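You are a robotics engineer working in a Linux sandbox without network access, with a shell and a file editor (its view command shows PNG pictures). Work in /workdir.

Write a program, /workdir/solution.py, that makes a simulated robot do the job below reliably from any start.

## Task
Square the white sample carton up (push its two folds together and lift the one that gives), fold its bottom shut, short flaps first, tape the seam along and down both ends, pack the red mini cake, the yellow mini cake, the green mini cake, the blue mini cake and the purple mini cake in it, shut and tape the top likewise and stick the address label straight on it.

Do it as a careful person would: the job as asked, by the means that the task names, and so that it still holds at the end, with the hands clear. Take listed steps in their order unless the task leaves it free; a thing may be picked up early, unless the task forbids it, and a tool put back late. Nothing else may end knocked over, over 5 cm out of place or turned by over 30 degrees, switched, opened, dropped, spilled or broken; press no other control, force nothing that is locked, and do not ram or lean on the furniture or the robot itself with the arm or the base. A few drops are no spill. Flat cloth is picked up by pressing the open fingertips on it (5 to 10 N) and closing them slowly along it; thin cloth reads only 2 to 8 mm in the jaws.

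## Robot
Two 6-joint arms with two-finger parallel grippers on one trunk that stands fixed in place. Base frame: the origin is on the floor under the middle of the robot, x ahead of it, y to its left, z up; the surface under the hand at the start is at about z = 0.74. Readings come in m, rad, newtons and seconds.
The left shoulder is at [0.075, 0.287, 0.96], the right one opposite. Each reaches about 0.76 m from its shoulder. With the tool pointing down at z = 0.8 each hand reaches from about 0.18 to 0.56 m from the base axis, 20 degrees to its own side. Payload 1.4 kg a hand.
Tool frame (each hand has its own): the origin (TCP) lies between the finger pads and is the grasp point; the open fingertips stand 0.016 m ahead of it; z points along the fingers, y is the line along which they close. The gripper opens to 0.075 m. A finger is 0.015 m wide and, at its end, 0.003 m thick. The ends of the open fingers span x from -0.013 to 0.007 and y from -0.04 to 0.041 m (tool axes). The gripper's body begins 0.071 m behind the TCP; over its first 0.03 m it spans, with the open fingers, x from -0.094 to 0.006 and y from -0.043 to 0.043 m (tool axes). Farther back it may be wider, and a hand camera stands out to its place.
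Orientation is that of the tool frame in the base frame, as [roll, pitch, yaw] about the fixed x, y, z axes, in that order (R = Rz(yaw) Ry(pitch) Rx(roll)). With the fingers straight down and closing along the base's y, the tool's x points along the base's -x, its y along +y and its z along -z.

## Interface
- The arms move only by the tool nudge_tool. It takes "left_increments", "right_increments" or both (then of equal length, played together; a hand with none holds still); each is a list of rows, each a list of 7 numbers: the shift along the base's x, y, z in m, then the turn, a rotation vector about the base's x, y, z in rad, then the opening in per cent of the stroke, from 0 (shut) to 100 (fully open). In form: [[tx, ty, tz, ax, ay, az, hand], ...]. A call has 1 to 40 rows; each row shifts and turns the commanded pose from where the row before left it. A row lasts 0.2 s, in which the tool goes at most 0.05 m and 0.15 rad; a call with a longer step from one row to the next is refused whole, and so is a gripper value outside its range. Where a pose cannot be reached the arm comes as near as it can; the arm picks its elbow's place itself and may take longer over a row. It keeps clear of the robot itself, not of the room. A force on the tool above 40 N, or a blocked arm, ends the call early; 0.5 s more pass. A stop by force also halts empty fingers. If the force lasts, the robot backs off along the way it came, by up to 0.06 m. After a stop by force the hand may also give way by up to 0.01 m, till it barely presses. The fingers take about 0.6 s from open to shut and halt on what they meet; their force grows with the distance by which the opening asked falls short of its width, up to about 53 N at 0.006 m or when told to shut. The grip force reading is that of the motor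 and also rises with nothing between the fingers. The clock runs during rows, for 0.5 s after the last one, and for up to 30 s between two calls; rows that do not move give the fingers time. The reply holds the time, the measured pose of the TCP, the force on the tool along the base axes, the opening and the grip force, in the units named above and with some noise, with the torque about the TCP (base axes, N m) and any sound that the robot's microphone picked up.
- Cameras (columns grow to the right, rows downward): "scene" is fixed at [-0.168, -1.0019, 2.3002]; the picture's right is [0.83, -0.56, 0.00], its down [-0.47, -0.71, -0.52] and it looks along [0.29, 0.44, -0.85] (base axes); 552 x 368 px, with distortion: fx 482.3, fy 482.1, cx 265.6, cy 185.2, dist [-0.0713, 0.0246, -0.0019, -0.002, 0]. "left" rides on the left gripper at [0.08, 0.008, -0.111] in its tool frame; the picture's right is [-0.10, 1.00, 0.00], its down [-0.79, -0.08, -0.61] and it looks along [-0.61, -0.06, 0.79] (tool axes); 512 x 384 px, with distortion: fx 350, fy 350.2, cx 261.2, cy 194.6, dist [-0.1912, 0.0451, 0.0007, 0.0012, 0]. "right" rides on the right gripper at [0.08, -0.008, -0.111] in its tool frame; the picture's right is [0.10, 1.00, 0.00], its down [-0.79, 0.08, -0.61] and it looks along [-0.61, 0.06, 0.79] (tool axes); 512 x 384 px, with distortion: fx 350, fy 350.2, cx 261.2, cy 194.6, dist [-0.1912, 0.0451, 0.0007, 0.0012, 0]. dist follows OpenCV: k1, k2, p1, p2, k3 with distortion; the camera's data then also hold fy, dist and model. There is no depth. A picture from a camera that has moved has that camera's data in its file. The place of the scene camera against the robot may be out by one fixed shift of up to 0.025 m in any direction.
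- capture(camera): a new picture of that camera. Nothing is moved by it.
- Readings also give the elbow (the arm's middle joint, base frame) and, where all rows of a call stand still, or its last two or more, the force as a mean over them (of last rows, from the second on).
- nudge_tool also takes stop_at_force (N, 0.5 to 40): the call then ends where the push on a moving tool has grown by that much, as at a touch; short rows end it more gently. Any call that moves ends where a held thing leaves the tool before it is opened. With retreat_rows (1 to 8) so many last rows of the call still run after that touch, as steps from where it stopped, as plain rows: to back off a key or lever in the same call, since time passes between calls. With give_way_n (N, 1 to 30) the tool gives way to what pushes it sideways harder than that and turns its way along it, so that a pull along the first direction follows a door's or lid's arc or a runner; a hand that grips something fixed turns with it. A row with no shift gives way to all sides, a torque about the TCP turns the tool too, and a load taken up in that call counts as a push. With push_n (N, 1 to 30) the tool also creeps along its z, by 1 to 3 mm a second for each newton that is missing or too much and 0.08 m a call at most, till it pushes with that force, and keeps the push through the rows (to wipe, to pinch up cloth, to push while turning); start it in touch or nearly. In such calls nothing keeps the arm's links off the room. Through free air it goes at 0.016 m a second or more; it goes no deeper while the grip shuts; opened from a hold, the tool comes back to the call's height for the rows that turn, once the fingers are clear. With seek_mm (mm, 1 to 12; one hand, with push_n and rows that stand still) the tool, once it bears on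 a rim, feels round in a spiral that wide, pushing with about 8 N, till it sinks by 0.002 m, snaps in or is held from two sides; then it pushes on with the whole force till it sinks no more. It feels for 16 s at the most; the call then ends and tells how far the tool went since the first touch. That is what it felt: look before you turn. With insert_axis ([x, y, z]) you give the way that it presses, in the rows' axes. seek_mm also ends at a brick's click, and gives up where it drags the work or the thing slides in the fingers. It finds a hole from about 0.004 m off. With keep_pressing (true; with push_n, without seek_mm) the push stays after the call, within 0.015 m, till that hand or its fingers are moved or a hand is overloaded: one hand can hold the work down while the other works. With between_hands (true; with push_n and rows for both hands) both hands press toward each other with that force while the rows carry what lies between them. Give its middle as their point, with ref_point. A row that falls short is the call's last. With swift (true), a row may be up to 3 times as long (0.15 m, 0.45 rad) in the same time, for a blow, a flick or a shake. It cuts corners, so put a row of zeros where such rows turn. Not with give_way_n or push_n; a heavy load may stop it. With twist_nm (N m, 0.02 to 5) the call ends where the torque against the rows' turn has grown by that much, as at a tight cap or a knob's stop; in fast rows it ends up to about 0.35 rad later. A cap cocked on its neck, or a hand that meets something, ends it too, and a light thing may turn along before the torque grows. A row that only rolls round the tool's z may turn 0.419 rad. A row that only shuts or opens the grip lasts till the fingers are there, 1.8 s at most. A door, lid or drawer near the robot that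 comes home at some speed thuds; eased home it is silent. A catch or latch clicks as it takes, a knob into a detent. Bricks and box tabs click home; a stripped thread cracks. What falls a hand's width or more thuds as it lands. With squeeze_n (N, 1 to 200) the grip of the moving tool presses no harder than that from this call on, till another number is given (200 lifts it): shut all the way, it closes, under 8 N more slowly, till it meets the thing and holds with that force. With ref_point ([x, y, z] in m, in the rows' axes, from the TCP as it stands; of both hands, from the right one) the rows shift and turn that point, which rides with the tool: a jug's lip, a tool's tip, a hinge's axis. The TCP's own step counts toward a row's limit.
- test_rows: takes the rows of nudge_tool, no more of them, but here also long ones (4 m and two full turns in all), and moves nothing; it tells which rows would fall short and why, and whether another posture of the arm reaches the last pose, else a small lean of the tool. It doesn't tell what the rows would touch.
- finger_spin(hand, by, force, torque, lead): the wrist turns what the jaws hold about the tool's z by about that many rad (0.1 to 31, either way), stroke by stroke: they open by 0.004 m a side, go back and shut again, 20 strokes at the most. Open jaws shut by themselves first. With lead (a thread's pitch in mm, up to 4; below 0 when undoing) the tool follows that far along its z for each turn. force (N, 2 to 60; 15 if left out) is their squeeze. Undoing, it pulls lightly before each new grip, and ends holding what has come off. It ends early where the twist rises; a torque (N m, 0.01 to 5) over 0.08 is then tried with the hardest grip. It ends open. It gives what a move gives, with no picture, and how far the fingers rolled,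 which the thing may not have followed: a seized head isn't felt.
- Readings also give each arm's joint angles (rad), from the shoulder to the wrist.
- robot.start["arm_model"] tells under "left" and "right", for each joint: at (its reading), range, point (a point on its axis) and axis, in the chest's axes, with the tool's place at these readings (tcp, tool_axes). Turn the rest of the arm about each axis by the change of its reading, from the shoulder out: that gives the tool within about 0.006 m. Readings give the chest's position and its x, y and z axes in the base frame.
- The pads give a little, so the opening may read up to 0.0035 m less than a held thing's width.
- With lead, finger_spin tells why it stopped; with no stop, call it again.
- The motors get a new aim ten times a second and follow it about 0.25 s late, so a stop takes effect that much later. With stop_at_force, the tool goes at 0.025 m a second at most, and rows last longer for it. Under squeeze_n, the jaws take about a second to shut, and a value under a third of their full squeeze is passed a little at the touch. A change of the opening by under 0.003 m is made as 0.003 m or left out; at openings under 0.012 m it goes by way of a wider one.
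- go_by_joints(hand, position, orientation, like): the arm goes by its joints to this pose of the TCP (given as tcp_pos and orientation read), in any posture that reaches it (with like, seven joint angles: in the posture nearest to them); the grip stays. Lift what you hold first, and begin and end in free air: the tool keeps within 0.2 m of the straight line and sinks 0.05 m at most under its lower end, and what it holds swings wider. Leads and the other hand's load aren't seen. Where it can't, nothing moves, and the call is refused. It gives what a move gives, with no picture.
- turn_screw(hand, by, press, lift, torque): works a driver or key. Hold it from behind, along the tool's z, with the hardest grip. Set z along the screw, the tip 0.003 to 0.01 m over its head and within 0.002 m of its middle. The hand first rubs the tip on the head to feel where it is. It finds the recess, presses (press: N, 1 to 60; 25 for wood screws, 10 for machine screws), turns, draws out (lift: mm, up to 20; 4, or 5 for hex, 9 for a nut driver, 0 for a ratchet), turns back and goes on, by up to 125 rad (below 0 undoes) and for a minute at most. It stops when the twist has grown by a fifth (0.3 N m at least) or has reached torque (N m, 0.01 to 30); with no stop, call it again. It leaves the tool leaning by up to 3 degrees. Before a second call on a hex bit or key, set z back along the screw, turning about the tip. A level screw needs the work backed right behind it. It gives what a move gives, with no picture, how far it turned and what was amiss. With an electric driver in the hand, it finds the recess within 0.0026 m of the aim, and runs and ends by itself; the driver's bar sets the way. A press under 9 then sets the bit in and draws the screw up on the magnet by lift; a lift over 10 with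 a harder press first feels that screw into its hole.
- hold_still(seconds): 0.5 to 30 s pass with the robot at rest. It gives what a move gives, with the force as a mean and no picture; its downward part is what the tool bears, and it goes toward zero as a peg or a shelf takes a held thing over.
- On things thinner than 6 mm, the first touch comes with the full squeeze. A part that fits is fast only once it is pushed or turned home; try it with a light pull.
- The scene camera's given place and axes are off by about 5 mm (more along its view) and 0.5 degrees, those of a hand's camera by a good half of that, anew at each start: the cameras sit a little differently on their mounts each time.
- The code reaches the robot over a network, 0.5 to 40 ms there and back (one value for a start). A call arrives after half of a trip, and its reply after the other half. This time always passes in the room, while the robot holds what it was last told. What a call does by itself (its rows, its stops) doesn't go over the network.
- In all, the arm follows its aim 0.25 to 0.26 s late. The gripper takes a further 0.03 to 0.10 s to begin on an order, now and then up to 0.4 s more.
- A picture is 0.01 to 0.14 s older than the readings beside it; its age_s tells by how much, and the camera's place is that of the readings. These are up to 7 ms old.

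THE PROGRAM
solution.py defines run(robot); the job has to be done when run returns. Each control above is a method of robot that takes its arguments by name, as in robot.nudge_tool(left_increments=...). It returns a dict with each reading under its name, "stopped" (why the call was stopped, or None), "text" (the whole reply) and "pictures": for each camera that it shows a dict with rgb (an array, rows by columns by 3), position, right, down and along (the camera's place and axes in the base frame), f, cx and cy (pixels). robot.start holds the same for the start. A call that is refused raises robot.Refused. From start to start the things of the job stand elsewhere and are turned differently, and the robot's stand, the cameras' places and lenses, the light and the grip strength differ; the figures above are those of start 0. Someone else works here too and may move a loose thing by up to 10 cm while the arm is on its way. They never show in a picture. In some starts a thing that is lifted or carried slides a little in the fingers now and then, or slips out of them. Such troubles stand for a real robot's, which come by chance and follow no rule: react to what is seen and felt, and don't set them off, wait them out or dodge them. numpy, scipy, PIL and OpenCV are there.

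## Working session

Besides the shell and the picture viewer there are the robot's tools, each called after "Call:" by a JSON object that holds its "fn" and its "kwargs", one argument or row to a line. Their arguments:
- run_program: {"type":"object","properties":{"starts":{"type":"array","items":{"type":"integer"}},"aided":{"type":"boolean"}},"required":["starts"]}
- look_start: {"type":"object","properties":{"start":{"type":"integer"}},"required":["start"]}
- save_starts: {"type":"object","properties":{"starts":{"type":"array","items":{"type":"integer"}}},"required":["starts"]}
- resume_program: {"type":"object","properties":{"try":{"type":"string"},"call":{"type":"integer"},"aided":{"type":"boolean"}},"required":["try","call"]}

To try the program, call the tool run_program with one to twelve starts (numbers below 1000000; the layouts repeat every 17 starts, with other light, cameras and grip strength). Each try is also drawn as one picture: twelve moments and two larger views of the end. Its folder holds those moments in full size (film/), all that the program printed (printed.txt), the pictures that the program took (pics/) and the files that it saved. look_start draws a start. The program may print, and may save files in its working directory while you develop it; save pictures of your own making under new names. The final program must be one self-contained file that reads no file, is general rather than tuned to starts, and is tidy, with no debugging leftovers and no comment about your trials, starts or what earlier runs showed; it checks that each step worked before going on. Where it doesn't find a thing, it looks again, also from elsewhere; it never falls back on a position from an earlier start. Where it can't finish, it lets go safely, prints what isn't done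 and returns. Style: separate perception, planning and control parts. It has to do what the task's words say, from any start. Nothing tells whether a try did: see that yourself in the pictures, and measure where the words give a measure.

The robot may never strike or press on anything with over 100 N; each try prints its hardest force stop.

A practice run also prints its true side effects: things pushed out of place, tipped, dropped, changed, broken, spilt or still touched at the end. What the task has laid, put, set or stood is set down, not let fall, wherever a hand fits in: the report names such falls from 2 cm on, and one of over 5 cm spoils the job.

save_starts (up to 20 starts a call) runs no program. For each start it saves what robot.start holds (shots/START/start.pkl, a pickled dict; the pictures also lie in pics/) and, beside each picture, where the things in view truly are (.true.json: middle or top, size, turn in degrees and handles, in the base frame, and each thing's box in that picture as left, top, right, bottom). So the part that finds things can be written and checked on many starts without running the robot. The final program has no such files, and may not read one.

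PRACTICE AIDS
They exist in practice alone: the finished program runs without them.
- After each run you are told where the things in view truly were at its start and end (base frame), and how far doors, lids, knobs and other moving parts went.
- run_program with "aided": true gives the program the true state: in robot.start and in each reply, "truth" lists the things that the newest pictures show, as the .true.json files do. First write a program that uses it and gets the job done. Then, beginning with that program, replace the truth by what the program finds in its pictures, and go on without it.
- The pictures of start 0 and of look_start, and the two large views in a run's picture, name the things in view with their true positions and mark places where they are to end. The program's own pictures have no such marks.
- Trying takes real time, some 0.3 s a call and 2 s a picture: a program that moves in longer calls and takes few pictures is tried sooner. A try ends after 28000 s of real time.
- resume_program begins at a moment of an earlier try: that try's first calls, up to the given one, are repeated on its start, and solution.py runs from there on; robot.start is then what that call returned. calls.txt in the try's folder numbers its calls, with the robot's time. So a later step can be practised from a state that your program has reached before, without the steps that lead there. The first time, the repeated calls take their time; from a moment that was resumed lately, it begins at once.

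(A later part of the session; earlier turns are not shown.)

```bash
cd /workdir/dev; cat plans.py
```

```text
from mover import *


# =====================================================================================
# Planning: the motions of each step
# =====================================================================================
PADS_DOWN = ATTITUDES[(ATTITUDES[:, 2, 2] < -0.55) & (ATTITUDES[:, 2, 0] < 0.6)]  # at other leans the smooth finger touches first
STEEP = PADS_DOWN[PADS_DOWN[:, 2, 2] < -0.75]
FLAP_ENTRY, PINCH_OPENING, OFF_FLAP = 0.052, 0.035, pose((0, 0, 0.046))
EYE = vec(0.08, 0, -0.111)
STANDING = ("feeder", "bench", "board", "trunk")
STANDING_YAW, FOLDING_YAW, TAPING_YAW = -70 * DEG, -59 * DEG, -53 * DEG


def plan_view(arms, hand, target, direction, distance=0.42, beside=None):
    """A pose from which the hand's camera looks at the target, as nearly as can be along the direction, and past the other hand
    where it is or at the pose beside."""
    sight = unit(vec(-0.47, -0.046 * SIDE[hand], 0.88))
    attitudes = ATTITUDES[ATTITUDES @ sight @ unit(direction) > 0.6]
    poses = np.concatenate([poses_at([target], attitudes, EYE + reach * sight)[0] for reach in (distance, distance - 0.07)])
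    other, radii = arms.spheres(OTHER[hand], arms.aimed(OTHER[hand]) if beside is None else beside)
    merits = kept_apart(arms, hand, poses, arms.merits(hand, poses, STROKE, alone=False, ends=0), STROKE, (other, radii + 0.02)) - 0.1
    eyes = poses[:, :3, 3] + poses[:, :3, :3] @ EYE
    line = eyes[:, None] + np.linspace(0.1, 0.7, 7)[:, None] * (target - eyes)[:, None]
    hidden = np.clip(0.05 - gaps_between((line, np.zeros(7)), (other, radii)), 0, 0.1)
    swing = np.abs(arms.model[hand].rough_joints(poses) - arms.posture(hand)).max(1)
    liking = 0.4 * poses[:, :3, :3] @ sight @ unit(direction) - 0.025 * swing - 2 * hidden + 0.3 * np.linalg.norm(eyes - target, axis=1)
    return best(poses, merits, "look", 0.2, np.where(merits > 0, liking, -9))


def plan_drag(arms, carton, goal, spots):
    """Closed fingertips on spots of the carton's upper side, and their paths as they take it to the goal."""
    cartons = [carton.moved_to(between(carton.T, goal, part)) for part in np.linspace(0, 1, 4)]
    poses = {hand: poses_at([c.at(*spot) for c in cartons], STEEP) for hand, spot in spots.items()}
    merits = {hand: [np.minimum(arms.merits(hand, row, 0, ("carton", "table"), c.blocks(), ends=4), -0.62 - STEEP[:, 2, 2])
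                     for row, c in zip(poses[hand], cartons)] for hand in spots}
    if len(spots) == 2:
        return smoothest_pair(arms, poses, merits, 0)
    path, merit = smoothest(poses["right"], merits["right"])
    return {"right": path}, merit


def clearance(arms, points, names):
    """The least distance between points and the named things."""
    return min(block.distance(points).min() for name in names for block in arms.things[name].blocks())


def room_for(arms, points):
    """The merit of a place or way of the carton, given by its points, for being clear of the other things and on the table."""
    others = [name for name in arms.things if name not in ("carton", "table")]
    return 10 * min(clearance(arms, points, others), arms.things["bench"].inside(points).min() + 0.06)


def fold_tool(hand, flat, along_wall, height):
    """A closed fingertip on the middle line of the flat carton, measured from the middle of its lower long wall."""
    place, yaw = footing(flat)
    u, tilt = heading(yaw), {"left": 32, "right": 25}[hand] * DEG
    return placed(frame(SIDE[hand] * u * np.sin(tilt) - EZ * np.cos(tilt), x=cross(u, EZ)), TIP, tf(on_table(place, yaw), (along_wall, 0, height)))


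def fold_stop(flat):
    """The left hand on the table beside the carton's left fold."""
    return fold_tool("left", flat, -0.124, 0)


def on_arc(flat, angle):
    """The right hand on the carton's right fold when the short walls stand at this angle (degrees)."""
    return fold_tool("right", flat, LENGTH / 2 + 0.169 * np.cos(angle * DEG), 0.002 + 0.169 * np.sin(angle * DEG))


def squaring_poses(flat):
    return {"left": np.array([fold_tool("left", flat, *spot) for spot in ((-0.132, 0.05), (-0.115, 0.004), (-0.16, 0.04), (-0.24, 0.12))]),
            "right": np.array([fold_tool("right", flat, 0.32, height) for height in (0.007, 0.05)] + [on_arc(flat, angle) for angle in (20, 60, 100, 138)])}


def squaring_sweep(flat):
    return np.concatenate([lying_carton(*footing(flat), shear * DEG).points(19) for shear in (88, 0, -16, -32, -48)])


def standing_site(arms, yaw):
    """The pose on the table at which the standing carton is best worked on."""
    sites = [on_table((x, y), yaw) for x in np.arange(0.42, 0.475, 0.01) for y in np.arange(-0.26, -0.155, 0.01)]
    outline, merits = Carton(pose(TOP * EZ)).points(), []
    for site in sites:
        points = tf(site, outline)
        merits.append(10 * min(clearance(arms, points, STANDING), arms.things["bench"].inside(points).min() + 0.06))
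    return best(sites, merits, "stand the carton", 0.25, [-norm(site[:2, 3] - (0.445, -0.222)) for site in sites])


def plan_squaring_site(arms, flat, enough):
    """The flat carton at the nearest place where it can be squared and, if possible, stood up; where it lies, if that has merit enough."""
    stand, movable = standing_site(arms, STANDING_YAW), [name for name in arms.things if name not in (*STANDING, "table")]
    sites = [lying_carton((x, y), yaw * DEG, FLAT) for x in np.arange(0.34, 0.5, 0.02) for y in np.arange(-0.25, -0.14, 0.02) for yaw in (-100, -90, -80)]
    tests = (lambda site: 10 * min(clearance(arms, squaring_sweep(site), STANDING) - 0.006, arms.things["bench"].inside(np.r_[footing(site)[0], 0]) - 0.08),
             lambda site: min(arms.merits(hand, poses, 0, ("table",)).min() for hand, poses in squaring_poses(site).items()),
             lambda site: 0.06 + 0.6 * plan_stand_up(arms, site.sheared(0), stand, HEIGHT / 2 + FLAP)[2])
    with arms.supposing(dict.fromkeys(movable)):
        return first_fit(flat, sites, tests, "square the carton", enough, 0.13)


def squaring_zone(arms, flat, there):
    """Points that the carton and the hands pass as it is brought to its site, squared and stood up."""
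    way = [flat.moved_to(between(flat.T, there.T, part)).points() for part in (0.33, 0.66) if there is not flat]
    hands = [arms.spheres(hand, poses, 0) for hand, poses in squaring_poses(there).items()]
    hands = [(centres - radii[:, None] * EZ).reshape(-1, 3) for centres, radii in hands]
    stands = [Carton(raised(standing_site(arms, yaw), TOP)).points() for yaw in (STANDING_YAW, TAPING_YAW)]
    return np.concatenate([squaring_sweep(there)] + way + hands + stands)


def plan_stand_up(arms, carton, site, foot):
    """The right hand's path as it holds the upper flap and rolls the lying carton onto its far end, which is `foot`
    from the middle. Returns the pose that meets the flap, the path, its merit and the carton at the end."""
    corner, apex = vec(0, -(WIDTH + CARD) / 2, -foot), np.arctan2(foot + 0.05, 0.175)
    first, yaw, last = azimuth(carton.T[:3, 0]), azimuth(site[:3, 0]), tf(site, (0, corner[1], 0))
    start = tf(pose((*carton.T[:2, 3], TABLE_Z - corner[1]), lying(first)), corner)
    tips = np.r_[np.linspace(0, apex, 5), np.linspace(apex, PI / 2, 5)[1:]]
    cartons = [carton.moved_to(placed(lying(first + (yaw - first) * part) @ rx(-tip), corner, start + (last - start) * part))
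               for tip, part in zip(tips, np.minimum(1, tips / apex))]
    slopes = np.arange(0, 125, 5) * DEG
    grips = np.array([pose((0, side, 0.065), frame(vec(0, flip * np.sin(slant * DEG), -np.cos(slant * DEG)), y=flip * EX))
                      for side in (-0.04, 0, 0.04) for slant in (-36, -25, -12, 0, 10, 21) for flip in (1, -1)])
    merits = np.full((len(tips), len(grips), len(slopes)), -1.0)
    for row, c, tip in zip(merits, cartons, tips):
        lead = np.interp(tip, [0, apex, PI / 2], [0, 18 * DEG, -25 * DEG])
        fit = (slopes - tip > lead - 1e-6) & (slopes - tip < (31 if tip == 0 else 46) * DEG)
        flaps = np.array([c.flap(FAR_FLAP, tip - slope) for slope in slopes[fit]])
        row[:, fit] = arms.merits("right", flaps[None] @ grips[:, None], 0.02, ("carton",), c.blocks((FAR_FLAP,)), ends=6)
    meets = np.array([[pose((carton.flap(FAR_FLAP) @ grip)[:3, 3], (cartons[0].flap(FAR_FLAP, -slope) @ grip)[:3, :3]) for slope in slopes[:7]]
                      for grip in grips])
    for back in (0, FLAP_ENTRY):
        merits[0, :, :7] = np.minimum(merits[0, :, :7], arms.merits("right", drawn_back(meets, back), 0.05, ("carton",)) - 0.05)
    leaving = drawn_back(np.array([cartons[-1].flap(FAR_FLAP, PI / 2 - slope) for slope in slopes])[None] @ grips[:, None], 0.045)
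    merits[-1] = np.minimum(merits[-1], arms.merits("right", leaving, 0.05, ("carton",)) + 0.05)
    merits = np.minimum(merits, 0.3 - 1.5 * np.abs(grips[:, 1, 3, None]) - 0.12 * np.abs(grips[:, 1, 2, None]))
    merits[0] = np.minimum(merits[0], 0.3 - 0.25 * slopes)
    k, chosen, merit = roomiest(merits, 6)
    return meets[k, chosen[0]], [c.flap(FAR_FLAP, tip - slopes[j]) @ grips[k] for c, tip, j in zip(cartons, tips, chosen)], merit, cartons[-1]


def plan_rising_site(arms, carton, foot):
    """The lying carton at the nearest place where it can be stood up."""
    stand = standing_site(arms, STANDING_YAW)
    sites = [carton.moved_to(pose((x, y, carton.T[2, 3]), lying(yaw * DEG)))
             for x in np.arange(0.36, 0.53, 0.02) for y in np.arange(-0.29, -0.14, 0.02) for yaw in (-100, -90, -80)]
    tests = (lambda site: room_for(arms, site.points(19)), lambda site: plan_stand_up(arms, site, stand, foot)[2])
    return first_fit(carton, sites, tests, "stand the carton up", -0.01, 0.1)


def plan_lay_down(arms, carton):
    """The right fingertip presses beside the far top edge of the upside-down carton, tips it beyond its balance and lets it down
    by sliding up its face. Returns the path, its merit and the lying carton."""
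    foot, spot = vec(0, (WIDTH + CARD) / 2, -HEIGHT / 2 - FLAP), vec(0, 0.066, TOP)
    cartons = [carton.moved_to(carton.T @ placed(rx(-tip * DEG), foot, foot)) for tip in (0, 12, 24, 35, 46, 56, 64, 90)]
    points = [c.at(*spot) for c in cartons[:5]]
    poses = poses_at(points + [points[-1] + rise * EZ for rise in (0.03, 0.06, 0.11)], ATTITUDES)
    merits = [np.min([arms.merits("right", row, 0, ("carton",), c.blocks(), ends=6), -ATTITUDES[:, :, 2] @ c.T[:3, 2] - upright,
                      0.45 - (upright > 0) * np.abs(ATTITUDES[:, :, 0] @ c.T[:3, 2])], 0)
              for row, c, upright in zip(poses, cartons, (0.65, 0.6, 0.5, 0.3, 0.1, -1, -1, -1))]
    return (*smoothest(poses, merits), cartons[-1].other_end())


def plan_turning_site(arms, carton):
    """The upside-down carton at the nearest place where it can be laid down and then stood on its bottom."""
    def turning(site):
        _, merit, lying_down = plan_lay_down(arms, site)
        return min(merit, plan_stand_up(arms, lying_down, stand, TOP)[2]) if merit > -0.04 else merit

    stand = standing_site(arms, STANDING_YAW)
    sites = [carton.moved_to(pose((x, y, carton.T[2, 3]), rz(yaw * DEG)))
             for x in np.arange(0.33, 0.47, 0.025) for y in np.arange(-0.36, -0.2, 0.03) for yaw in (-70, -82, -94)]
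    tests = (lambda site: room_for(arms, np.concatenate([site.points(), site.points() + 0.19 * site.T[:3, 1]])), turning)
    return first_fit(carton, sites, tests, "turn the carton over")


def flap_grips(key, leans=(0,)):
    """Pinches of a flap's free edge in the flap's frame, by (manner, slant along the edge)."""
    half = (WIDTH, LENGTH)[key[1]] / 2 - 0.025
    return np.array([[placed(ry(lean * DEG) @ frame(vec(0, np.sin(slant), -np.cos(slant)), y=flip * EX), TIP, (0, side, 0.06))
                      for slant in np.arange(-80, 81, 10) * DEG] for side in np.linspace(-half, half, 7) for flip in (1, -1) for lean in leans])


def pinch_merits(arms, hand, key, grips, cartons, loose):
    """Merits of pinches for holding a flap in all these states of the carton, and for coming and going in the loose ones."""
    return np.min([arms.merits(hand, c.flap(key) @ grips, 0.004, ("carton",), c.blocks((key,))) for c in cartons] +
                  [arms.merits(hand, c.flap(key) @ shift @ grips, PINCH_OPENING, ("carton",), c.blocks((key,)), ends=0)
                   for c in loose for shift in (np.eye(4), OFF_FLAP)] +
                  [arms.merits(hand, loose[0].flap(key) @ grips, 0.004, ("carton",), loose[0].blocks(), ends=12)], 0)


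def plan_spread(arms, carton, site, angle):
    """Both hands' paths as they hold the long flaps, slide the carton to the site and bend the flaps outward,
    their merit, and the carton as they leave it."""
    there = Carton(raised(site, carton.T[2, 3] - TABLE_Z), carton.flaps)
    cartons = [carton, there] + [there.folded({key: part * angle for key in LONG_FLAPS}) for part in (0.5, 1)]
    poses, merits = {}, {}
    for hand, key in zip(SIDE, (FAR_FLAP, NEAR_FLAP)):
        grips = flap_grips(key, (0, 10)).reshape(-1, 4, 4)
        flaps = [carton.flap(key) @ OFF_FLAP] + [c.flap(key) for c in cartons] + [cartons[2].flap(key) @ OFF_FLAP]
        poses[hand], merits[hand] = np.array(flaps)[:, None] @ grips, pinch_merits(arms, hand, key, grips, cartons, cartons[::2])
    return (*best_pair(arms, poses, merits, PINCH_OPENING), cartons[2])


def plan_slide(arms, carton, site):
    """A hand, its path as it holds a long flap and slides the carton to the site, and the carton there."""
    there, options = carton.moved_to(raised(site, carton.T[2, 3] - TABLE_Z)), []
    for hand, key in itertools.product(SIDE, LONG_FLAPS):
        grips = flap_grips(key).reshape(-1, 4, 4)
        merits = pinch_merits(arms, hand, key, grips, [carton, there], [carton, there])
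        k = np.argmax(np.minimum(merits, 0.12) + 0.01 * merits - 0.2 * np.abs(grips[:, 1, 3]))
        flaps = (carton.flap(key) @ OFF_FLAP, carton.flap(key), there.flap(key), there.flap(key) @ OFF_FLAP)
        options.append(((hand, [T @ grips[k] for T in flaps], there), merits[k]))
    return best(*zip(*options), "slide the carton")


def plan_fold(arms, hand, carton, key, last, beside=None):
    """One hand folds a flap to the last angle (degrees): it pinches it and rolls it most of the way, then opens and presses on
    with the outer fingertip. Returns the poses of the pinch, the steps of the roll and those of the fingertip."""
    def at(angle):
        return carton.folded({key: angle * DEG})

    rolled, force, outward = (62, 4.2, 0.009) if key in LONG_FLAPS else (55, 3, 0)
    grips, pushes = pose(outward * EZ) @ flap_grips(key), (5.3, 5.3, 6, 7) if key in LONG_FLAPS else (5.3,) * 4
    pinched = [at(angle) for angle in (carton.flaps[key] / DEG, carton.flaps[key] / DEG / 2 + 12, 24, 45, rolled)]
    stages = [(rolled + 7, 12, 0.02), (rolled + 13, 38, 0.034), (rolled / 2 + 54, 70, 0.04), (last, 95, 0.04)]
    merits, steps = [pinch_merits(arms, hand, key, grips, pinched, pinched[:1])], []
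    for angle, lag, opening in stages:
< truncated lines 227-230 >
...le).blocks((key,) * (lag < 60)), ends=4))
        steps.append((poses, tips, opening))
    if beside is not None:
        merits[-1] = kept_apart(arms, hand, poses, merits[-1], opening, beside)
    k, slants, merit = roomiest(np.array(merits), 2)
    require(merit, "fold a flap")
    return ([T @ grips[k, slants[0]] for T in (carton.flap(key) @ OFF_FLAP, carton.flap(key))],
            [Step(c.flap(key) @ grips[k, slants[0]], -force * EZ) for c in pinched[1:]],
            [Step(poses[k, j], -push * EZ, tips[k, j], opening) for (poses, tips, opening), j, push in zip(steps, slants[1:], pushes)])


def plan_trapping(arms, carton):
    """The folds of the left short flap by the right hand, which stays on it, and of the far flap over it by the left hand."""
    far = plan_fold(arms, "left", carton.folded({LEFT_FLAP: PI / 2}), FAR_FLAP, 90)
    centres, radii = arms.spheres("left", far[0] + [step.T for step in far[1][:3]], PINCH_OPENING)
    edge = carried(carton.flap(FAR_FLAP, 48 * DEG), balls((0, -0.12, 0.08), (0, 0.12, 0.08), 0.012, 13))
    beside = np.concatenate([centres, np.tile(edge[:, :3], (len(centres), 1, 1))], 1), np.r_[radii, edge[:, 3]]
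    return plan_fold(arms, "right", carton, LEFT_FLAP, 100, beside), far


def plan_crease(arms, hand, carton, key, last):
    """Open fingers astride a wall: the inner one presses the folded flap down, then they close on both up to the last angle. Returns the steps."""
    grips, merits, steps = flap_grips(key), [], []
    for angle, gap, force in ((45, 0.02, 0), (75, 0.012, 2), (95, 0.01, 3.5), (115, 0.008, 3.5), (132, 0.002, 4), (143, 0, 3), (last, 0, 2)):
        inner = ry(-angle * DEG) @ vec(CARD / 2, 0, 0.058)
        opening = CARD / 2 + gap - inner[0]
        poses = carton.hinge(*key) @ pose(inner + vec(opening / 2, 0, -0.06)) @ grips
        merits.append(np.minimum(arms.merits(hand, poses, opening, ("carton",), carton.folded({key: PI}).blocks((key,), (key,)), ends=4),
                                 -0.55 - grips[..., 2, 2]))
        steps.append((poses, force, opening))
    k, (j,), merit = roomiest(np.min(merits, 0)[None])
    require(merit, "crease a flap")
    return [Step(poses[k, j], -force * EZ, opening=opening) for poses, force, opening in steps]


def presses(arms, hand, carton, spots, opening=0.0, alone=True):
    """Poses of fingertips that press on spots of the shut carton, and their merits; open ones stand astride the seam."""
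    u, v, up = carton.T[:3, :3].T
    attitudes = PADS_DOWN
    if opening:
        attitudes = np.array([frame(u * np.sin(lean) - up * np.cos(lean), y=flip * v) for lean in np.arange(-32, 40, 5) * DEG for flip in (1, -1)])
    poses = poses_at([carton.at(x, y, TOP + 0.002) for x, y in spots], attitudes).reshape(-1, 4, 4)
    top = [Block(carton.T, (-END, END), (-WIDTH / 2, WIDTH / 2), (-TOP, TOP))]
    return poses, np.minimum(*(arms.merits(hand, T, opening, ("carton",), top, alone, ends=4) for T in (poses, pose(0.05 * EZ) @ poses)))


def plan_press(arms, hand, carton, along_seam, opening=0.0, alone=True):
    poses, merits = presses(arms, hand, carton, [(along_seam, 0)], opening, alone)
    return best(poses, merits, "press on the carton", 0.25, -0.03 * poses[:, 2, 2])


def gun_grip(slant, along_handle, flip, lean=0):
    """The tool on the handle of the lying gun, slanted along it and leaning across it (degrees)."""
    return pose((along_handle, 0.033, -0.007), rx(-lean * DEG) @ frame(vec(np.sin(slant * DEG), 0, -np.cos(slant * DEG)), x=flip * EX))


TAPING_GRIP = gun_grip(12, -0.188, 1)
CARRYING_GRIPS = np.array([TAPING_GRIP] + [gun_grip(slant, along_handle, -1, lean) for lean in range(0, 36, 7)
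                                           for slant, along_handle in ((10, -0.215), (25, -0.2), (40, -0.195))])


def gun_merits(arms, gun, grips):
    poses = gun.T @ grips
    return np.minimum(*(arms.merits("right", T, 0.045, ("gun", "table"), gun.blocks()[:2]) for T in (poses, pose(0.06 * EZ) @ poses)))


def gun_upright(carton, x, z, raised):
    """The gun with its roller at (x, z) on the seam's plane, rolling toward -x, the handle raised so many degrees from that way."""
    ahead = -unit(carton.T[:3, 0] * vec(1, 1, 0))
    return pose(carton.at(x, 0, z), frame(cross(EZ, ahead), x=-np.cos(raised * DEG) * ahead - np.sin(raised * DEG) * EZ))


def cake_grips(tilts, yaws):
    """Poses of the tool in a cake's frame: the fingers close level, and the tool tilts about that line."""
    return np.array([pose((0, 0, 0.029), rz(yaw * DEG) @ ry(tilt * DEG) @ FINGERS_DOWN) for tilt in tilts for yaw in yaws])


CAKE_OPENING, CAKE_TILTS, CAKE_YAWS = 0.075, (-50, -40, -30, -20, -10, 0, 10, 20), range(0, 360, 15)
CAKE_SPOTS = ((-0.076, -0.08, 0.04), (-0.076, -0.08, -0.04), (-0.012, -0.028, 0.04), (-0.012, -0.028, -0.04), (0.028, 0.012, 0))


def cake_merits(arms, hand, name, T):
    """Merits by (tilt, yaw) of the grips on a cake that stands at T."""
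    poses = T @ cake_grips(CAKE_TILTS, CAKE_YAWS)
    table = np.minimum(*(arms.merits(hand, P, CAKE_OPENING, (name,), ends=0) * 1.5 for P in (pose(0.008 * EZ) @ poses, pose(0.06 * EZ) @ poses)))
    return table.reshape(len(CAKE_TILTS), -1)


def later_merit(arms, name, T):
    """The merit of the best grip of either hand on a cake at T, once the open carton stands at its site."""
    with arms.supposing({"carton": ready_to_pack(standing_site(arms, FOLDING_YAW))}):
        return max(cake_merits(arms, hand, name, T).max() for hand in SIDE)


def hemmed_in(arms, name):
    """Whether a cake had better be fetched before the carton stands in the way."""
    T = arms.things[name].T
    return later_merit(arms, name, T) < min(0.12, max(cake_merits(arms, hand, name, T).max() for hand in SIDE) - 0.02)


def plan_cake_move(arms, name, zone, tilts=None):
    """A free spot for a cake clear of the zone's points, where it can be taken again (given tilts: by the right hand with one of them).
    Returns the hand that carries it there, the tilt of its grip and its pose at the spot."""
    cake, others = arms.things[name], [other for other in arms.things if other not in (name, "table")]
    spots = [on_table((x, y)) for x in np.arange(0.22, 0.62, 0.025) for y in np.arange(-0.1, 0.34, 0.025)]
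    spots = [T for T in spots if arms.things["bench"].inside(T[:3, 3]) > 0.05 and cake.moved_to(T).blocks()[0].distance(zone).min() > 0.03
             and clearance(arms, T[:3, 3] + np.outer((0.02, 0.075), EZ), others) > Cake.RADIUS + 0.022]
    spots.sort(key=lambda T: norm(T[:2, 3] - (0.33, -0.1)) + 0.3 * norm(T[:3, 3] - cake.T[:3, 3]))
    taking, found = {hand: cake_merits(arms, hand, name, cake.T).max(1) for hand in SIDE}, (-9,)
    for T in spots:
        for hand in [hand for hand in SIDE if taking[hand].max() > found[0]]:
            setting = cake_merits(arms, hand, name, T)
            merits = np.minimum(np.minimum(taking[hand], setting.max(1)), 0.15) - 0.0002 * np.abs(CAKE_TILTS)
            retaking = later_merit(arms, name, T) - 0.05 if tilts is None else cake_merits(arms, "right", name, T)[tilts].max()
            merit, tilt = min(merits.max(), retaking), merits.argmax()
            if merit > found[0]:
                found = (merit, hand, tilt, T @ cake_grips([CAKE_TILTS[tilt]], CAKE_YAWS)[setting[tilt].argmax()])
        if found[0] > 0.08:
            break
    require(found[0], "move the %s cake" % name)
    return found[1:]


def plan_packing(arms, carton, number):
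    """For each tilt of the grip, the right hand's roomiest way to lower a cake into the carton and slide it along the floor to the
    spot of that number. Returns paths of the tool and their merits."""
    first, last, y = CAKE_SPOTS[number]
    leans = np.array([pose((0, 0, 0.02 + 0.022 * np.sin(lean * DEG)), expm(heading(way) * lean * DEG)) @ pose((0, 0, -0.02))
                      for lean, count in ((0, 1), (8, 6), (15, 8)) for way in np.arange(count) * 2 * PI / count])
    held = leans[None] @ cake_grips(CAKE_TILTS, CAKE_YAWS)[:, None]
    paths = np.array([carton.T @ pose(vec(*place) + FLOOR * EZ) @ held for place in (
        (0.7 * first, 0, 0.12), (first, y, 0.052), (first, y, 0.006), (last, y, 0.004), (last, y, 0.04))])
    beside = carton.blocks([key for key in carton.flaps if key[0] == -1])
    beside += [Drum(carton.T @ pose((*spot[1:], FLOOR)), Cake.RADIUS + 0.002, (0, Cake.HEIGHT)) for spot in CAKE_SPOTS[:number]]
    merits = np.min([arms.merits("right", poses, 0.066, ("carton", *COLOURS), beside, ends=0) for poses in paths], 0)
    merits = (np.minimum(merits, 0.25) + leans[:, 2, 2] - 1).reshape(len(CAKE_TILTS), -1)
    return paths.reshape(len(paths), len(merits), -1, 4, 4).swapaxes(0, 1)[np.arange(len(merits)), :, merits.argmax(1)], merits.max(1)


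PEEL_TWIST = 1 * DEG  # how far the label turns in the fingers as it is peeled off
LABEL_GRIPS = np.array([pose((0.001 - Feeder.LABEL[0] / 2, 0, 0), ry(pitch * DEG) @ frame(heading(skew * DEG), y=flip * EZ))
                        for skew in (0, -15, 15, -30, 30, -42) for pitch in (20, 30) for flip in (1, -1)])


def label_on(carton, back=0.0, height=0.0, pitch=0.0):
    """The frame of the label as it is brought onto the middle of the carton's top, held at its left end."""
    half = Feeder.LABEL[0] / 2
    return carton.T @ pose((-half - 0.015 - back, 0, TOP + height), rz(PEEL_TWIST) @ ry(pitch * DEG)) @ pose((half, 0, 0))


def label_merits(arms, carton):
    """Merits of the grips for peeling the label off beside this carton and for laying it on."""
    label = arms.things["feeder"].T
    taking, laying = np.array([[label, shifted(label, -0.04 * label[:3, 0])],
                               [label_on(carton, 0, 0.012, 12), label_on(carton, 0.07, 0.07, 20)]])[:, :, None] @ LABEL_GRIPS
    with arms.supposing({"carton": carton}):
        return np.minimum(arms.merits("left", taking, 0.035, ("feeder",), ends=0), arms.merits("left", laying, 0.035, ("carton",), ends=0)).min(0)


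def plan_labelling_site(arms, carton):
    """The carton where it stands, or as much farther from the feeder as the left hand needs."""
    others = [name for name in arms.things if name not in ("carton", "table")]
    sites = [carton] + [carton.moved_to(shifted(carton.T, -shift * EY)) for shift in (0.04, 0.07, 0.1)]
    merits = [min(label_merits(arms, site).max(), 10 * clearance(arms, site.points(), others)) for site in sites]
    return best(sites, merits, "take the label", 0.05, -0.01 * np.arange(len(sites)))


def plan_gun_move(arms, gun, places, liking, taping=False):
    """A grip on the gun and one of the places (guns) to put it; for taping, one where the taping grip fits."""
    others = [name for name in arms.things if name not in ("gun", "table")]
    first, found = gun_merits(arms, gun, CARRYING_GRIPS), (-9, None, None)
    for k in np.argsort(-np.asarray(liking)):
        place = places[k]
        merit = 10 * min(clearance(arms, place.points(), others), arms.things["bench"].inside(tf(place.T, Gun.CENTRE)) - 0.05)
        if merit > found[0]:
            merits = gun_merits(arms, place, CARRYING_GRIPS)
            both = np.minimum(first, merits)
            chosen = np.argmax(np.minimum(both, 0.06) + 0.01 * both - 0.2 * np.abs(CARRYING_GRIPS[:, 2, 1]))
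            merit = min(merit, merits[chosen] + 0.03, merits[0] if taping else 9)
            if merit > found[0] and first[chosen] > -0.04:
                found = (merit, CARRYING_GRIPS[chosen], place)
        if found[0] > 0.08:
            break
    require(found[0], "move the tape gun")
    return found[1:]


def gun_places(yaws):
    return [Gun.lying_at((x, y), yaw * DEG) for x in np.arange(0.36, 0.53, 0.02) for y in np.arange(-0.72, -0.55, 0.02) for yaw in yaws]


WALL_RUN, TOP_RUN = END + Gun.ROLLER, TOP + Gun.ROLLER
TAPE_PATH = [
    # roller x, z; least and most raise of the handle; force along x, z
    (WALL_RUN + 0.035, TOP - 0.04, 100, 135, 0, 0),
    (WALL_RUN + 0.016, TOP - 0.04, 110, 140, 0, 0),
    (WALL_RUN + 0.006, TOP - 0.042, 110, 140, 0, 0),
    (WALL_RUN, TOP - 0.044, 115, 135, -6, 0),
    (WALL_RUN, TOP - 0.028, 115, 135, -6, 1),
    (WALL_RUN, TOP - 0.012, 110, 130, -6, 1),
    (WALL_RUN, TOP - 0.009, 110, 130, -0.7, 1),
    (WALL_RUN, TOP_RUN + 0.007, 105, 120, 0, 1),
    (END - 0.007, TOP_RUN + 0.007, 95, 110, -0.5, 0),
    (END - 0.012, TOP_RUN + 0.003, 90, 105, -0.5, 0),
    (END - 0.012, TOP_RUN, 90, 105, -0.5, -8),
    (END - 0.05, TOP_RUN, 80, 100, -1, -10),
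    (0.03, TOP_RUN, 80, 100, -1, -11),
    (-0.02, TOP_RUN, 70, 95, -1, -11),
    (-0.065, TOP_RUN, 60, 90, -1, -11),
    (-0.092, TOP_RUN, 50, 75, -1, -9),
    (-END + 0.015, TOP_RUN, 45, 60, -0.5, -8),
    (-END + 0.011, TOP_RUN, 35, 50, -0.5, -1),
    (-WALL_RUN - 0.006, TOP_RUN, 30, 40, -1, 0),
    (-WALL_RUN - 0.006, TOP - 0.004, 25, 35, -0.5, -0.5),
    (-WALL_RUN - 0.003, TOP - 0.013, 25, 35, 0, -0.7),
    (-WALL_RUN, TOP - 0.014, 25, 35, 6, -0.7),
    (-WALL_RUN, TOP - 0.03, 25, 30, 6, -0.7),
    (-WALL_RUN, TOP - 0.04, 25, 30, 6, -0.7),
    (-WALL_RUN, TOP - 0.046, 25, 30, 6, -0.7)]
UNDER_WAY, HAND_OVER = 5, 12  # the points of that path from which the tape has taken hold, and at which the left hand steps aside
HOLDING_FORCE = 17
GRIP_GIVE, ROLLER_DRIFT = 0.004, 0.004  # how far the gun gives way upward and sideways as it presses on the top


def plan_taping(arms, carton, grip):
    """The raise of the gun's handle (degrees) at each point of the tape's path."""
    raises = np.arange(25, 140, 5)
    merits = []
    for x, z, least, most, _, _ in TAPE_PATH:
        row = arms.merits("right", [gun_upright(carton, x, z, raised) @ grip for raised in raises], 0.022, ("carton", "gun"), ends=0)
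        merits.append([np.where((raises >= least) & (raises <= most), np.minimum(row, 0.25) - 0.0005 * np.abs(raises - (least + most) / 2), -1)])
    _, chosen, merit = roomiest(np.array(merits), 6)
    require(merit, "tape the seam")
    return raises[chosen]


def plan_hold(arms, carton, steps):
    """A fingertip of the left hand that holds the carton down beside the gun's steps, no nearer to the edge than it has to be.
    The robot keeps the commanded postures apart, so these need room as well as the true ones."""
    poses, merits = presses(arms, "left", carton, [(x, y) for x in (-0.098, -0.08) for y in (0.046, 0.054, 0.061, 0.068)])
    centres, radii = arms.spheres("right", [step.T for step in steps], 0.022)
    merits = kept_apart(arms, "left", poses, merits, 0, (centres, radii + 0.008))
    require(merits.max(), "hold the carton")
    chosen = np.argsort(-merits)[:min(250, np.sum(merits > -0.05))]
    poses, (centres, radii) = poses[chosen], arms.commanded_spheres("right", steps, 0.022)
    own = arms.commanded_spheres("left", [Step(T, -HOLDING_FORCE * EZ) for T in poses], 0)
    merits = np.minimum(merits[chosen], 10 * np.min([gaps_between(own, (row[None], radii + 0.028)) for row in centres], 0))
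    return best(poses, merits, "hold the carton", 0.14, -0.03 * poses[:, 2, 2] - 4 * (poses @ np.r_[TIP, 1])[:, :3] @ carton.T[:3, 1])
```

```bash
cd /workdir/dev; cat control.py mover.py; cat glean.py; cat go.sh lg.sh
```

```text
from views import *


# =====================================================================================
# Control: moving the arms
# =====================================================================================
STROKE = 0.075
TIP = vec(0, 0, 0.016)
STIFFNESS = vec(80, 80, 80, 10, 10, 10)
LEANS = np.array([expm(unit(axis) * angle * DEG) for angle in (3, 6, 10, 15, 22) for axis in itertools.product((0, -1, 1), repeat=3) if any(axis)])


class Step:
    """A true pose of the tool, the force that it is to exert there at one of its points, and its opening."""

    def __init__(self, T, force=(0, 0, 0), at=TIP, opening=None, torque=(0, 0, 0)):
        self.T, self.at, self.opening = T, at, opening
        self.wrench = np.r_[force, cross(T[:3, :3] @ at, force) + torque]

    def shifted(self, shift):
        step = Step(shifted(self.T, shift), at=self.at, opening=self.opening)
        step.wrench = self.wrench
        return step

    def toward(self, other, part):
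        step = Step(moved(self.T, difference(self.T, other.T) * part), opening=self.opening + (other.opening - self.opening) * part)
        step.wrench = self.wrench + (other.wrench - self.wrench) * part
        return step


def poses_at(points, attitudes, held=TIP):
    """Poses by (point, attitude) that bring a point of the tool to each of the points."""
    T = np.tile(np.eye(4), (len(points), len(attitudes), 1, 1))
    T[..., :3, :3], T[..., :3, 3] = attitudes, np.asarray(points)[:, None] - attitudes @ held
    return T


def jacobian(hand, q):
    T, places, axes = chain(hand, q)
    return np.c_[np.cross(axes, T[:3, 3] - places), axes].T


class Arms:
    """Both arms, moved in true coordinates through their calibrated models."""

    def __init__(self, robot):
        self.robot = robot
        self.reading = robot.start
        self.model = {hand: ArmModel(hand) for hand in SIDE}
        self.aim, self.goal, self.bias = {}, {}, {hand: np.zeros(3) for hand in SIDE}
        self.adrift = set()
        self.barred = {hand: [] for hand in SIDE}  # postures at which the robot has guarded its body
        for hand in SIDE:
            self.stay(hand, STROKE)

    def stay(self, hand, opening=None):
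        """Take the place where the hand has got to as its aim."""
        self.aim[hand] = self.read_pose(hand)
        self.goal[hand] = Step(self.where(hand), opening=self.goal[hand].opening if opening is None else opening)

    def adopt(self, models):
        self.model = models
        for hand in SIDE:
            self.goal[hand].T = models[hand].true_pose(inverse(hand, self.aim[hand]))

    def joints(self, hand):
        return np.delete(np.array(self.reading[hand + "_joint angles"], float), 2)

    def read_pose(self, hand):
        return pose(self.reading[hand + "_tcp_pos"], Rotation.from_euler("xyz", self.reading[hand + "_orientation"]).as_matrix())

    def where(self, hand):
        """The true pose of the tool."""
        return self.model[hand].true_pose(self.joints(hand))

    def aimed(self, hand):
        return self.goal[hand].T

    def width(self, hand):
        return self.reading[hand + "_grip_width"]

    def look(self, hand):
        return View(self.robot.capture(camera=hand)["pictures"][hand], hand, self.joints(hand), self.model[hand])

    def within_reach(self, hand, T, at=TIP):
        """The pose, or if that is beyond reach, the one least turned about a point of the tool that is not."""
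        if self.model[hand].margin(T) > -0.01:
            return T
        poses = poses_at([tf(T, at)], LEANS @ T[:3, :3], at)[0]
        return poses[np.argmax(np.minimum(self.model[hand].margin(poses), 0))]

    def command_joints(self, hand, step):
        q = self.model[hand].joints_for(step.T)
        if min((q - JOINT_LOW).min(), (JOINT_HIGH - q).min()) < -0.12:
            raise Failure("a pose is beyond the reach of the %s arm" % hand)
        mass, centre = self.model[hand].load
        q = q + jacobian(hand, q).T @ (step.wrench + Step(step.T, 9.81 * mass * EZ, centre).wrench) / STIFFNESS
        return np.clip(q, JOINT_LOW + 0.002, JOINT_HIGH - 0.002)

    def command_for(self, hand, step):
        return forward(hand, self.command_joints(hand, step))

    def commands_for(self, steps):
        """Pairs (commanded pose, step) for each hand, with more of them where a row would be too long."""
        commands = {hand: [(self.aim[hand], None)] for hand in steps}
        for row in zip(*steps.values()):
            changes = [difference(commands[hand][-1][0], self.command_for(hand, step)) for hand, step in zip(steps, row)]
            parts = 1 + int(max(max(norm(d[:3]) / 0.049, norm(d[3:]) / 0.148) for d in changes))
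            for hand, step, d in zip(steps, row, changes):
                commands[hand] += [(moved(commands[hand][-1][0], d * (k + 1) / parts), step) for k in range(parts)]
        return {hand: pairs[1:] for hand, pairs in commands.items()}

    def was_stopped(self, reply):
        """Take in the reply to a move. A stop makes both hands stay where they are."""
        self.reading = reply
        for hand in SIDE if reply["stopped"] else ():
            self.stay(hand)
            self.adrift.add(hand)
        return reply["stopped"]

    def play(self, steps, **options):
        """Send equally long lists of steps, one per hand. Returns why the motion was cut short, or None."""
        commands = self.commands_for(steps)
        for first in range(0, max(map(len, commands.values())), 40):
            arguments = dict(options)
            for hand in steps:
                rows = arguments[hand + "_increments"] = []
                for T, step in commands[hand][first:first + 40]:
                    rows.append(difference(self.aim[hand], T).tolist() + [100 * min(1, max(0, step.opening / STROKE))])
                    self.aim[hand], self.goal[hand] = T, step
            if self.was_stopped(self.robot.nudge_tool(**arguments)):
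                return self.reading["stopped"]
            short = re.search(r"out of reach[^\n]*?row (\d+)[^\n]*", self.reading["text"])
            if short:
                self.adrift.update(steps)
                for hand in steps:
                    self.aim[hand], self.goal[hand] = commands[hand][first + int(short[1]) - 1]
                    if re.search(hand + " hand out of reach[^\n]*body", self.reading["text"]):
                        self.barred[hand].append(inverse(hand, self.aim[hand]))
                return short[0]
        return None

    def follow(self, paths, speed=0.12, turn=0.5, rest=0, **options):
        """Lead each hand through its poses or steps, all hands in step, at up to speed (m/s) and turn (rad/s)."""
        count = max(map(len, paths.values()))
        paths = {hand: [self.goal[hand]] + [s if isinstance(s, Step) else Step(s) for s in list(path) + [path[-1]] * (count - len(path))]
                 for hand, path in paths.items()}
        seconds = np.full(count, 1e-6)
        for hand, path in paths.items():
            for k, (a, b) in enumerate(zip(path, path[1:])):
                b.T, b.opening = self.within_reach(hand, b.T, b.at), a.opening if b.opening is None else b.opening
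                d, sent = difference(a.T, b.T), difference(self.command_for(hand, a), self.command_for(hand, b))
                seconds[k] = max(seconds[k], norm(d[:3]) / speed, norm(d[3:]) / turn, norm(sent[:3]) / 0.21, norm(sent[3:]) / 0.64,
                                 norm(b.wrench[:3] - a.wrench[:3]) / 15, abs(b.opening - a.opening) / 0.125)
        clock = np.r_[0, np.cumsum(seconds)]
        rows = int(np.ceil(clock[-1] / 0.2))
        places = np.interp(np.r_[np.arange(1, rows + 1) / rows, [1] * rest] * clock[-1], clock, np.arange(count + 1))
        return self.play({hand: [path[k].toward(path[k + 1], place - k) for place in places for k in [min(int(place), count - 1)]]
                          for hand, path in paths.items()}, **options)

    def go(self, hand, *path, **options):
        return self.follow({hand: path}, **options)

    def postures_along(self, hand, postures, count=40):
        """Evenly spaced postures from the present one through the given ones."""
        postures = [self.model[hand].joints_for(self.aimed(hand))] + list(postures)
        knots = np.r_[0, np.cumsum([np.abs(b - a).max() + 1e-9 for a, b in zip(postures, postures[1:])])]
        return np.array([np.interp(np.linspace(0, knots[-1], count + 1)[1:], knots, joint) for joint in np.transpose(postures)]).T

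    def swing(self, routes, opening=None, speed=0.21, turn=0.64):
        """Move by the joints through lists of postures, both hands at once."""
        paths = {}
        for hand, postures in routes.items():
            along, self.bias[hand] = self.postures_along(hand, postures), np.zeros(3)
            start, end = self.goal[hand].opening, (opening or {}).get(hand, self.goal[hand].opening)
            paths[hand] = [Step(self.model[hand].true_pose(q), opening=width) for q, width in zip(along, np.linspace(start, end, len(along)))]
        return self.follow(paths, speed, turn)

    def jump(self, hand, q, goal=None):
        """A quick move through free air to joint readings. After it the commanded pose is known for sure."""
        T = forward(hand, q)
        reply = self.robot.go_by_joints(hand=hand, position=T[:3, 3].tolist(), like=np.insert(q, 2, 0).tolist(),
                                        orientation=Rotation.from_matrix(T[:3, :3]).as_euler("xyz").tolist())
        self.aim[hand], self.goal[hand] = T, goal or Step(self.model[hand].true_pose(q), opening=self.goal[hand].opening)
        self.adrift.discard(hand)
        return self.was_stopped(reply)

    def heard(self, sound):
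        return sound in str(self.reading.get("heard"))

    def grip(self, hand, opening, rows=3, **options):
        step = self.goal[hand].toward(self.goal[hand], 0)
        step.opening = opening
        return self.play({hand: [step] * rows}, **options)

    def rest(self, seconds=0.5):
        self.reading = self.robot.hold_still(seconds=seconds)

    def settle(self, targets, tolerance=0.0015, tries=3):
        """Make up for the joints' friction till the tools truly stand at their targets."""
        for _ in range(tries):
            errors = {hand: difference(self.where(hand), T) for hand, T in targets.items()}
            off = {hand: d for hand, d in errors.items() if norm(d[:3]) > tolerance or norm(d[3:]) > 10 * tolerance}
            if not off:
                break
            self.follow({hand: [moved(self.aimed(hand), 0.8 * d)] for hand, d in off.items()})

    def track(self, legs, free=np.eye(3), gain=0.6, meanwhile=None, sliding=False, **options):
        """Follow legs of steps, one leg a call, and make up along the free directions for where the tools fall short.
        Another hand may take plain steps meanwhile. If sliding, what is between the fingers may leave them."""
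        for leg in legs:
            for hand in leg:
                self.bias[hand] = self.bias[hand] @ np.transpose(free) @ free
            paths = {**{hand: [step.shifted(self.bias[hand]) for step in steps] for hand, steps in leg.items()}, **(meanwhile or {})}
            stop = self.follow(paths, **options)
            if sliding and "left the tool" in str(stop):
                stop = self.follow(paths, **options)
            if stop:
                raise Failure("an arm was stopped: %s" % stop)
            for hand, steps in leg.items():
                short = tf(steps[-1].T, steps[-1].at) - tf(self.where(hand), steps[-1].at)
                self.bias[hand] = np.clip(self.bias[hand] + gain * (short @ np.transpose(free)) @ free, -0.03, 0.03)
from search import *


PARK = {"left": vec(-0.5, -0.3, 1.7, 1.3, 1.57, 0), "right": vec(-0.7, -0.3, 1.7, 1.3, 1.57, 0)}
NOTHING = np.zeros((0, 4))


class Mover(Arms):
    """Arms that find their own way among the known things."""

    def __init__(self, robot):
        super().__init__(robot)
        self.things = {"table": TABLE, "trunk": TRUNK}
        self.held = {hand: NOTHING for hand in SIDE}
        self.leeway = 0.0  # merit that is granted to every pose

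    def blocks(self, without=()):
        return [block for name, thing in self.things.items() if name not in without for block in thing.blocks()]

    @contextlib.contextmanager
    def supposing(self, changes):
        """Plan as if the named things were as given; None stands for gone."""
        known = self.things
        self.things = {name: thing for name, thing in {**known, **changes}.items() if thing}
        try:
            yield
        finally:
            self.things = known

    def shape(self, hand, opening=None):
        return np.vstack([hand_balls(hand, self.goal[hand].opening if opening is None else opening), self.held[hand]])

    def posture(self, hand):
        return self.model[hand].joints_for(self.aimed(hand))

    def spheres(self, hand, poses, opening=None):
        return arm_balls(self.model[hand], self.model[hand].rough_joints(np.asarray(poses)), self.shape(hand, opening))

    def body(self, hand):
        """Spheres round the arm as it stands, without its load."""
        return arm_balls(self.model[hand], self.joints(hand), hand_balls(hand, self.goal[hand].opening))

    def commanded_spheres(self, hand, steps, opening):
        return arm_balls(self.model[hand], [self.command_joints(hand, step) for step in steps], hand_balls(hand, opening))

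    def room(self, hand, opening=None, without=(), alone=False):
        other = OTHER[hand]
        return Room(self.model[hand], self.shape(hand, opening), self.blocks(without), None if alone else self.spheres(other, self.aimed(other)))

    def merits(self, hand, poses, opening=None, without=(), touched=(), alone=True, ends=2):
        """How roomy each pose is: the least of joint margin (rad) and clearance (dm).
        The fingers' ends count for nothing, and the hand may come close to the touched blocks."""
        poses = np.asarray(poses)
        postures = self.model[hand].rough_joints(poses.reshape(-1, 4, 4))
        merits = np.min([joint_margin(postures)] + [0.6 * np.abs(postures - q).max(1) - 0.04 for q in self.barred[hand]], 0)
        reached = merits > -0.05 - self.leeway
        if reached.any():
            room = self.room(hand, opening, without, alone)
            room.in_hand = room.in_hand[ends:]
            room_merits = 10 * room.clearance(postures[reached])
            if touched:
                room_merits = np.minimum(room_merits, 0.05 + 20 * gaps(*arm_balls(room.model, postures[reached], room.in_hand), touched))
            merits[reached] = np.minimum(merits[reached], room_merits)
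        return merits.reshape(poses.shape[:-2]) + self.leeway

    def way(self, hand, target, opening):
        q = self.model[hand].joints_for(self.within_reach(hand, target)) if np.ndim(target) == 2 else target
        if joint_margin(q) < -0.1:
            raise Failure("a pose is beyond the reach of the %s arm" % hand)
        shunned = self.blocks(set(self.things) - {"carton"})
        return self.room(hand, max(self.goal[hand].opening, opening)).route(self.posture(hand), q, shunned)

    def travel(self, targets, opening=None, **options):
        """Move hands to postures or poses, round whatever is in the way; both at once where they stay well apart."""
        opening = {hand: self.goal[hand].opening if opening is None else opening[hand] if isinstance(opening, dict) else opening for hand in targets}
        waiting = list(targets)
        while waiting:
            routes = {hand: route for hand in waiting for route in [self.way(hand, targets[hand], opening[hand])] if route}
            if not routes:
                stuck = OTHER[waiting[0]]
                if len(waiting) < 2 or norm(self.posture(stuck) - PARK[stuck]) < 0.01:
                    raise Failure("the %s arm has no free way" % waiting[0])
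                self.travel({stuck: PARK[stuck]})
                continue
            if len(routes) == 2:
                a, b = (arm_balls(self.model[hand], self.postures_along(hand, routes[hand]), self.shape(hand, STROKE)) for hand in SIDE)
                if min(gaps_between((a[0][i], a[1]), (b[0][j], b[1])).min() for i, j in (np.s_[5:, :-5], np.s_[:, :], np.s_[:-5, 5:])) < 0.03:
                    del routes["left"]
            stop = self.swing(routes, opening, **options)
            if stop:
                raise Failure("an arm was stopped on its way: %s" % stop)
            waiting = [hand for hand in waiting if hand not in routes]
        for hand in self.adrift & set(targets):
            with contextlib.suppress(self.robot.Refused):
                self.jump(hand, inverse(hand, self.aim[hand]), self.goal[hand])

    def take(self, hand, spheres, mass=0.0, centre=(0, 0, 0)):
        """From now on the hand carries these spheres and this mass, given in the tool frame."""
        self.held[hand], self.model[hand].load = spheres, (mass, np.asarray(centre, float))

    def let_go(self, hand, opening):
        """Open the hand where it is, with no push left in the arm that would throw it down."""
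        self.take(hand, NOTHING)
        self.play({hand: [Step(raised(self.where(hand), 0.002), opening=opening)] * 3})
"""glean.py RUN_S... : true lateral offset (mm) / lean (deg) / height error of the roller in each tape pass"""
from drive import *
from rec import load, rundir
from scipy.optimize import least_squares
H=vec(-.2352,.032,0)
for run in sys.argv[1:]:
    d=pickle.load(open(sorted(glob.glob(rundir(run)+'/ck_*.pkl'))[-1],'rb')); m=d['arms']['model']['right']; m.load=(Gun.MASS,tf(inv(TAPING_GRIP),Gun.CENTRE)); tr={}; out=[]; last=0
    for n,name,kw,r in load(run):
        now={t['name'].replace('white sample ','').replace('carton ',''):t for t in r.get('truth',[])}; tr.update(now)
        g=now.get('red tape gun')
        if name!='nudge_tool' or 'right_increments' not in kw or 'left_increments' not in kw or not g or abs(g['tilt']-90)>15: continue
        c=relabel(truth_carton({**{k:t for k,t in tr.items() if k=='left wall' and not any(f in now for f in('left wall','right wall'))},**now})[0],Carton(pose(R=rz(-1))))
        G=m.true_pose(np.delete(r['right_joint angles'],2))@inv(TAPING_GRIP)
        def res(x):
            T=G@pose(Gun.MIDDLE+x[:3],expm(x[3:]))@pose(-Gun.MIDDLE)
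            return np.r_[(tf(T,Gun.MIDDLE)-g['centre'])/.0004,(tf(T,H)-g['handles'][0])/.0004,(np.arccos(T[2,2])/DEG-g['tilt'])/.3,
                wrap(azimuth(T[:3,0])/DEG-g['yaw'],180)*min(1,norm(T[:2,0])*1.5)/.4,x[3:]/DEG/3]
        x=least_squares(res,np.zeros(6),x_scale=.01).x; T=inv(c.T)@G@pose(Gun.MIDDLE+x[:3],expm(x[3:]))@pose(-Gun.MIDDLE); E=inv(c.T)@G
        if n>last+12: out.append([n]); 
        last=n; out[-1].append('%d/%.0f/%d%s'%(round(T[1,3]*1000),np.arcsin(T[2,2])/DEG if abs(T[2,0])>.7 else np.arcsin(T[0,2])/DEG,round((T-E)[2,3]*1000),'*'*('rip' in str(r.get('heard')))))
    for o in out: print(run,o[0],*[o[1+k] for k in (3,4,10,11,12,13,14,15,21,22,24) if 1+k<len(o)],sep='\t')
#!/bin/bash
# go.sh [checkpoint-glob] [until]: write the dev stub
ck=None; [ -n "$1" ] && [ "$1" != - ] && ck="'$(ls /workdir/runs/$1 | tail -1)'"
un=None; [ -n "$2" ] && un="'$2'"
printf "import sys\nsys.path.insert(0,'/workdir/dev')\nimport drive\ndef run(robot): drive.run(robot,$ck,$un,${3:-5})\n" > /workdir/solution.py; tail -1 /workdir/solution.py
#!/bin/bash
for d in /workdir/runs/$1*; do echo "== $d"; grep "^TEXT\|TROUBLE\|^TAPE\|^MOVED\|^SIGHT\|^HOLD\|^MISFIT\|^FOUND\|Trace$2" $d/log.txt | grep -v "heard: \(rip, \)*rip$\|heard: snap$" | cut -c1-230; grep "^DONE" $d/log.txt | tail -1; done
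```

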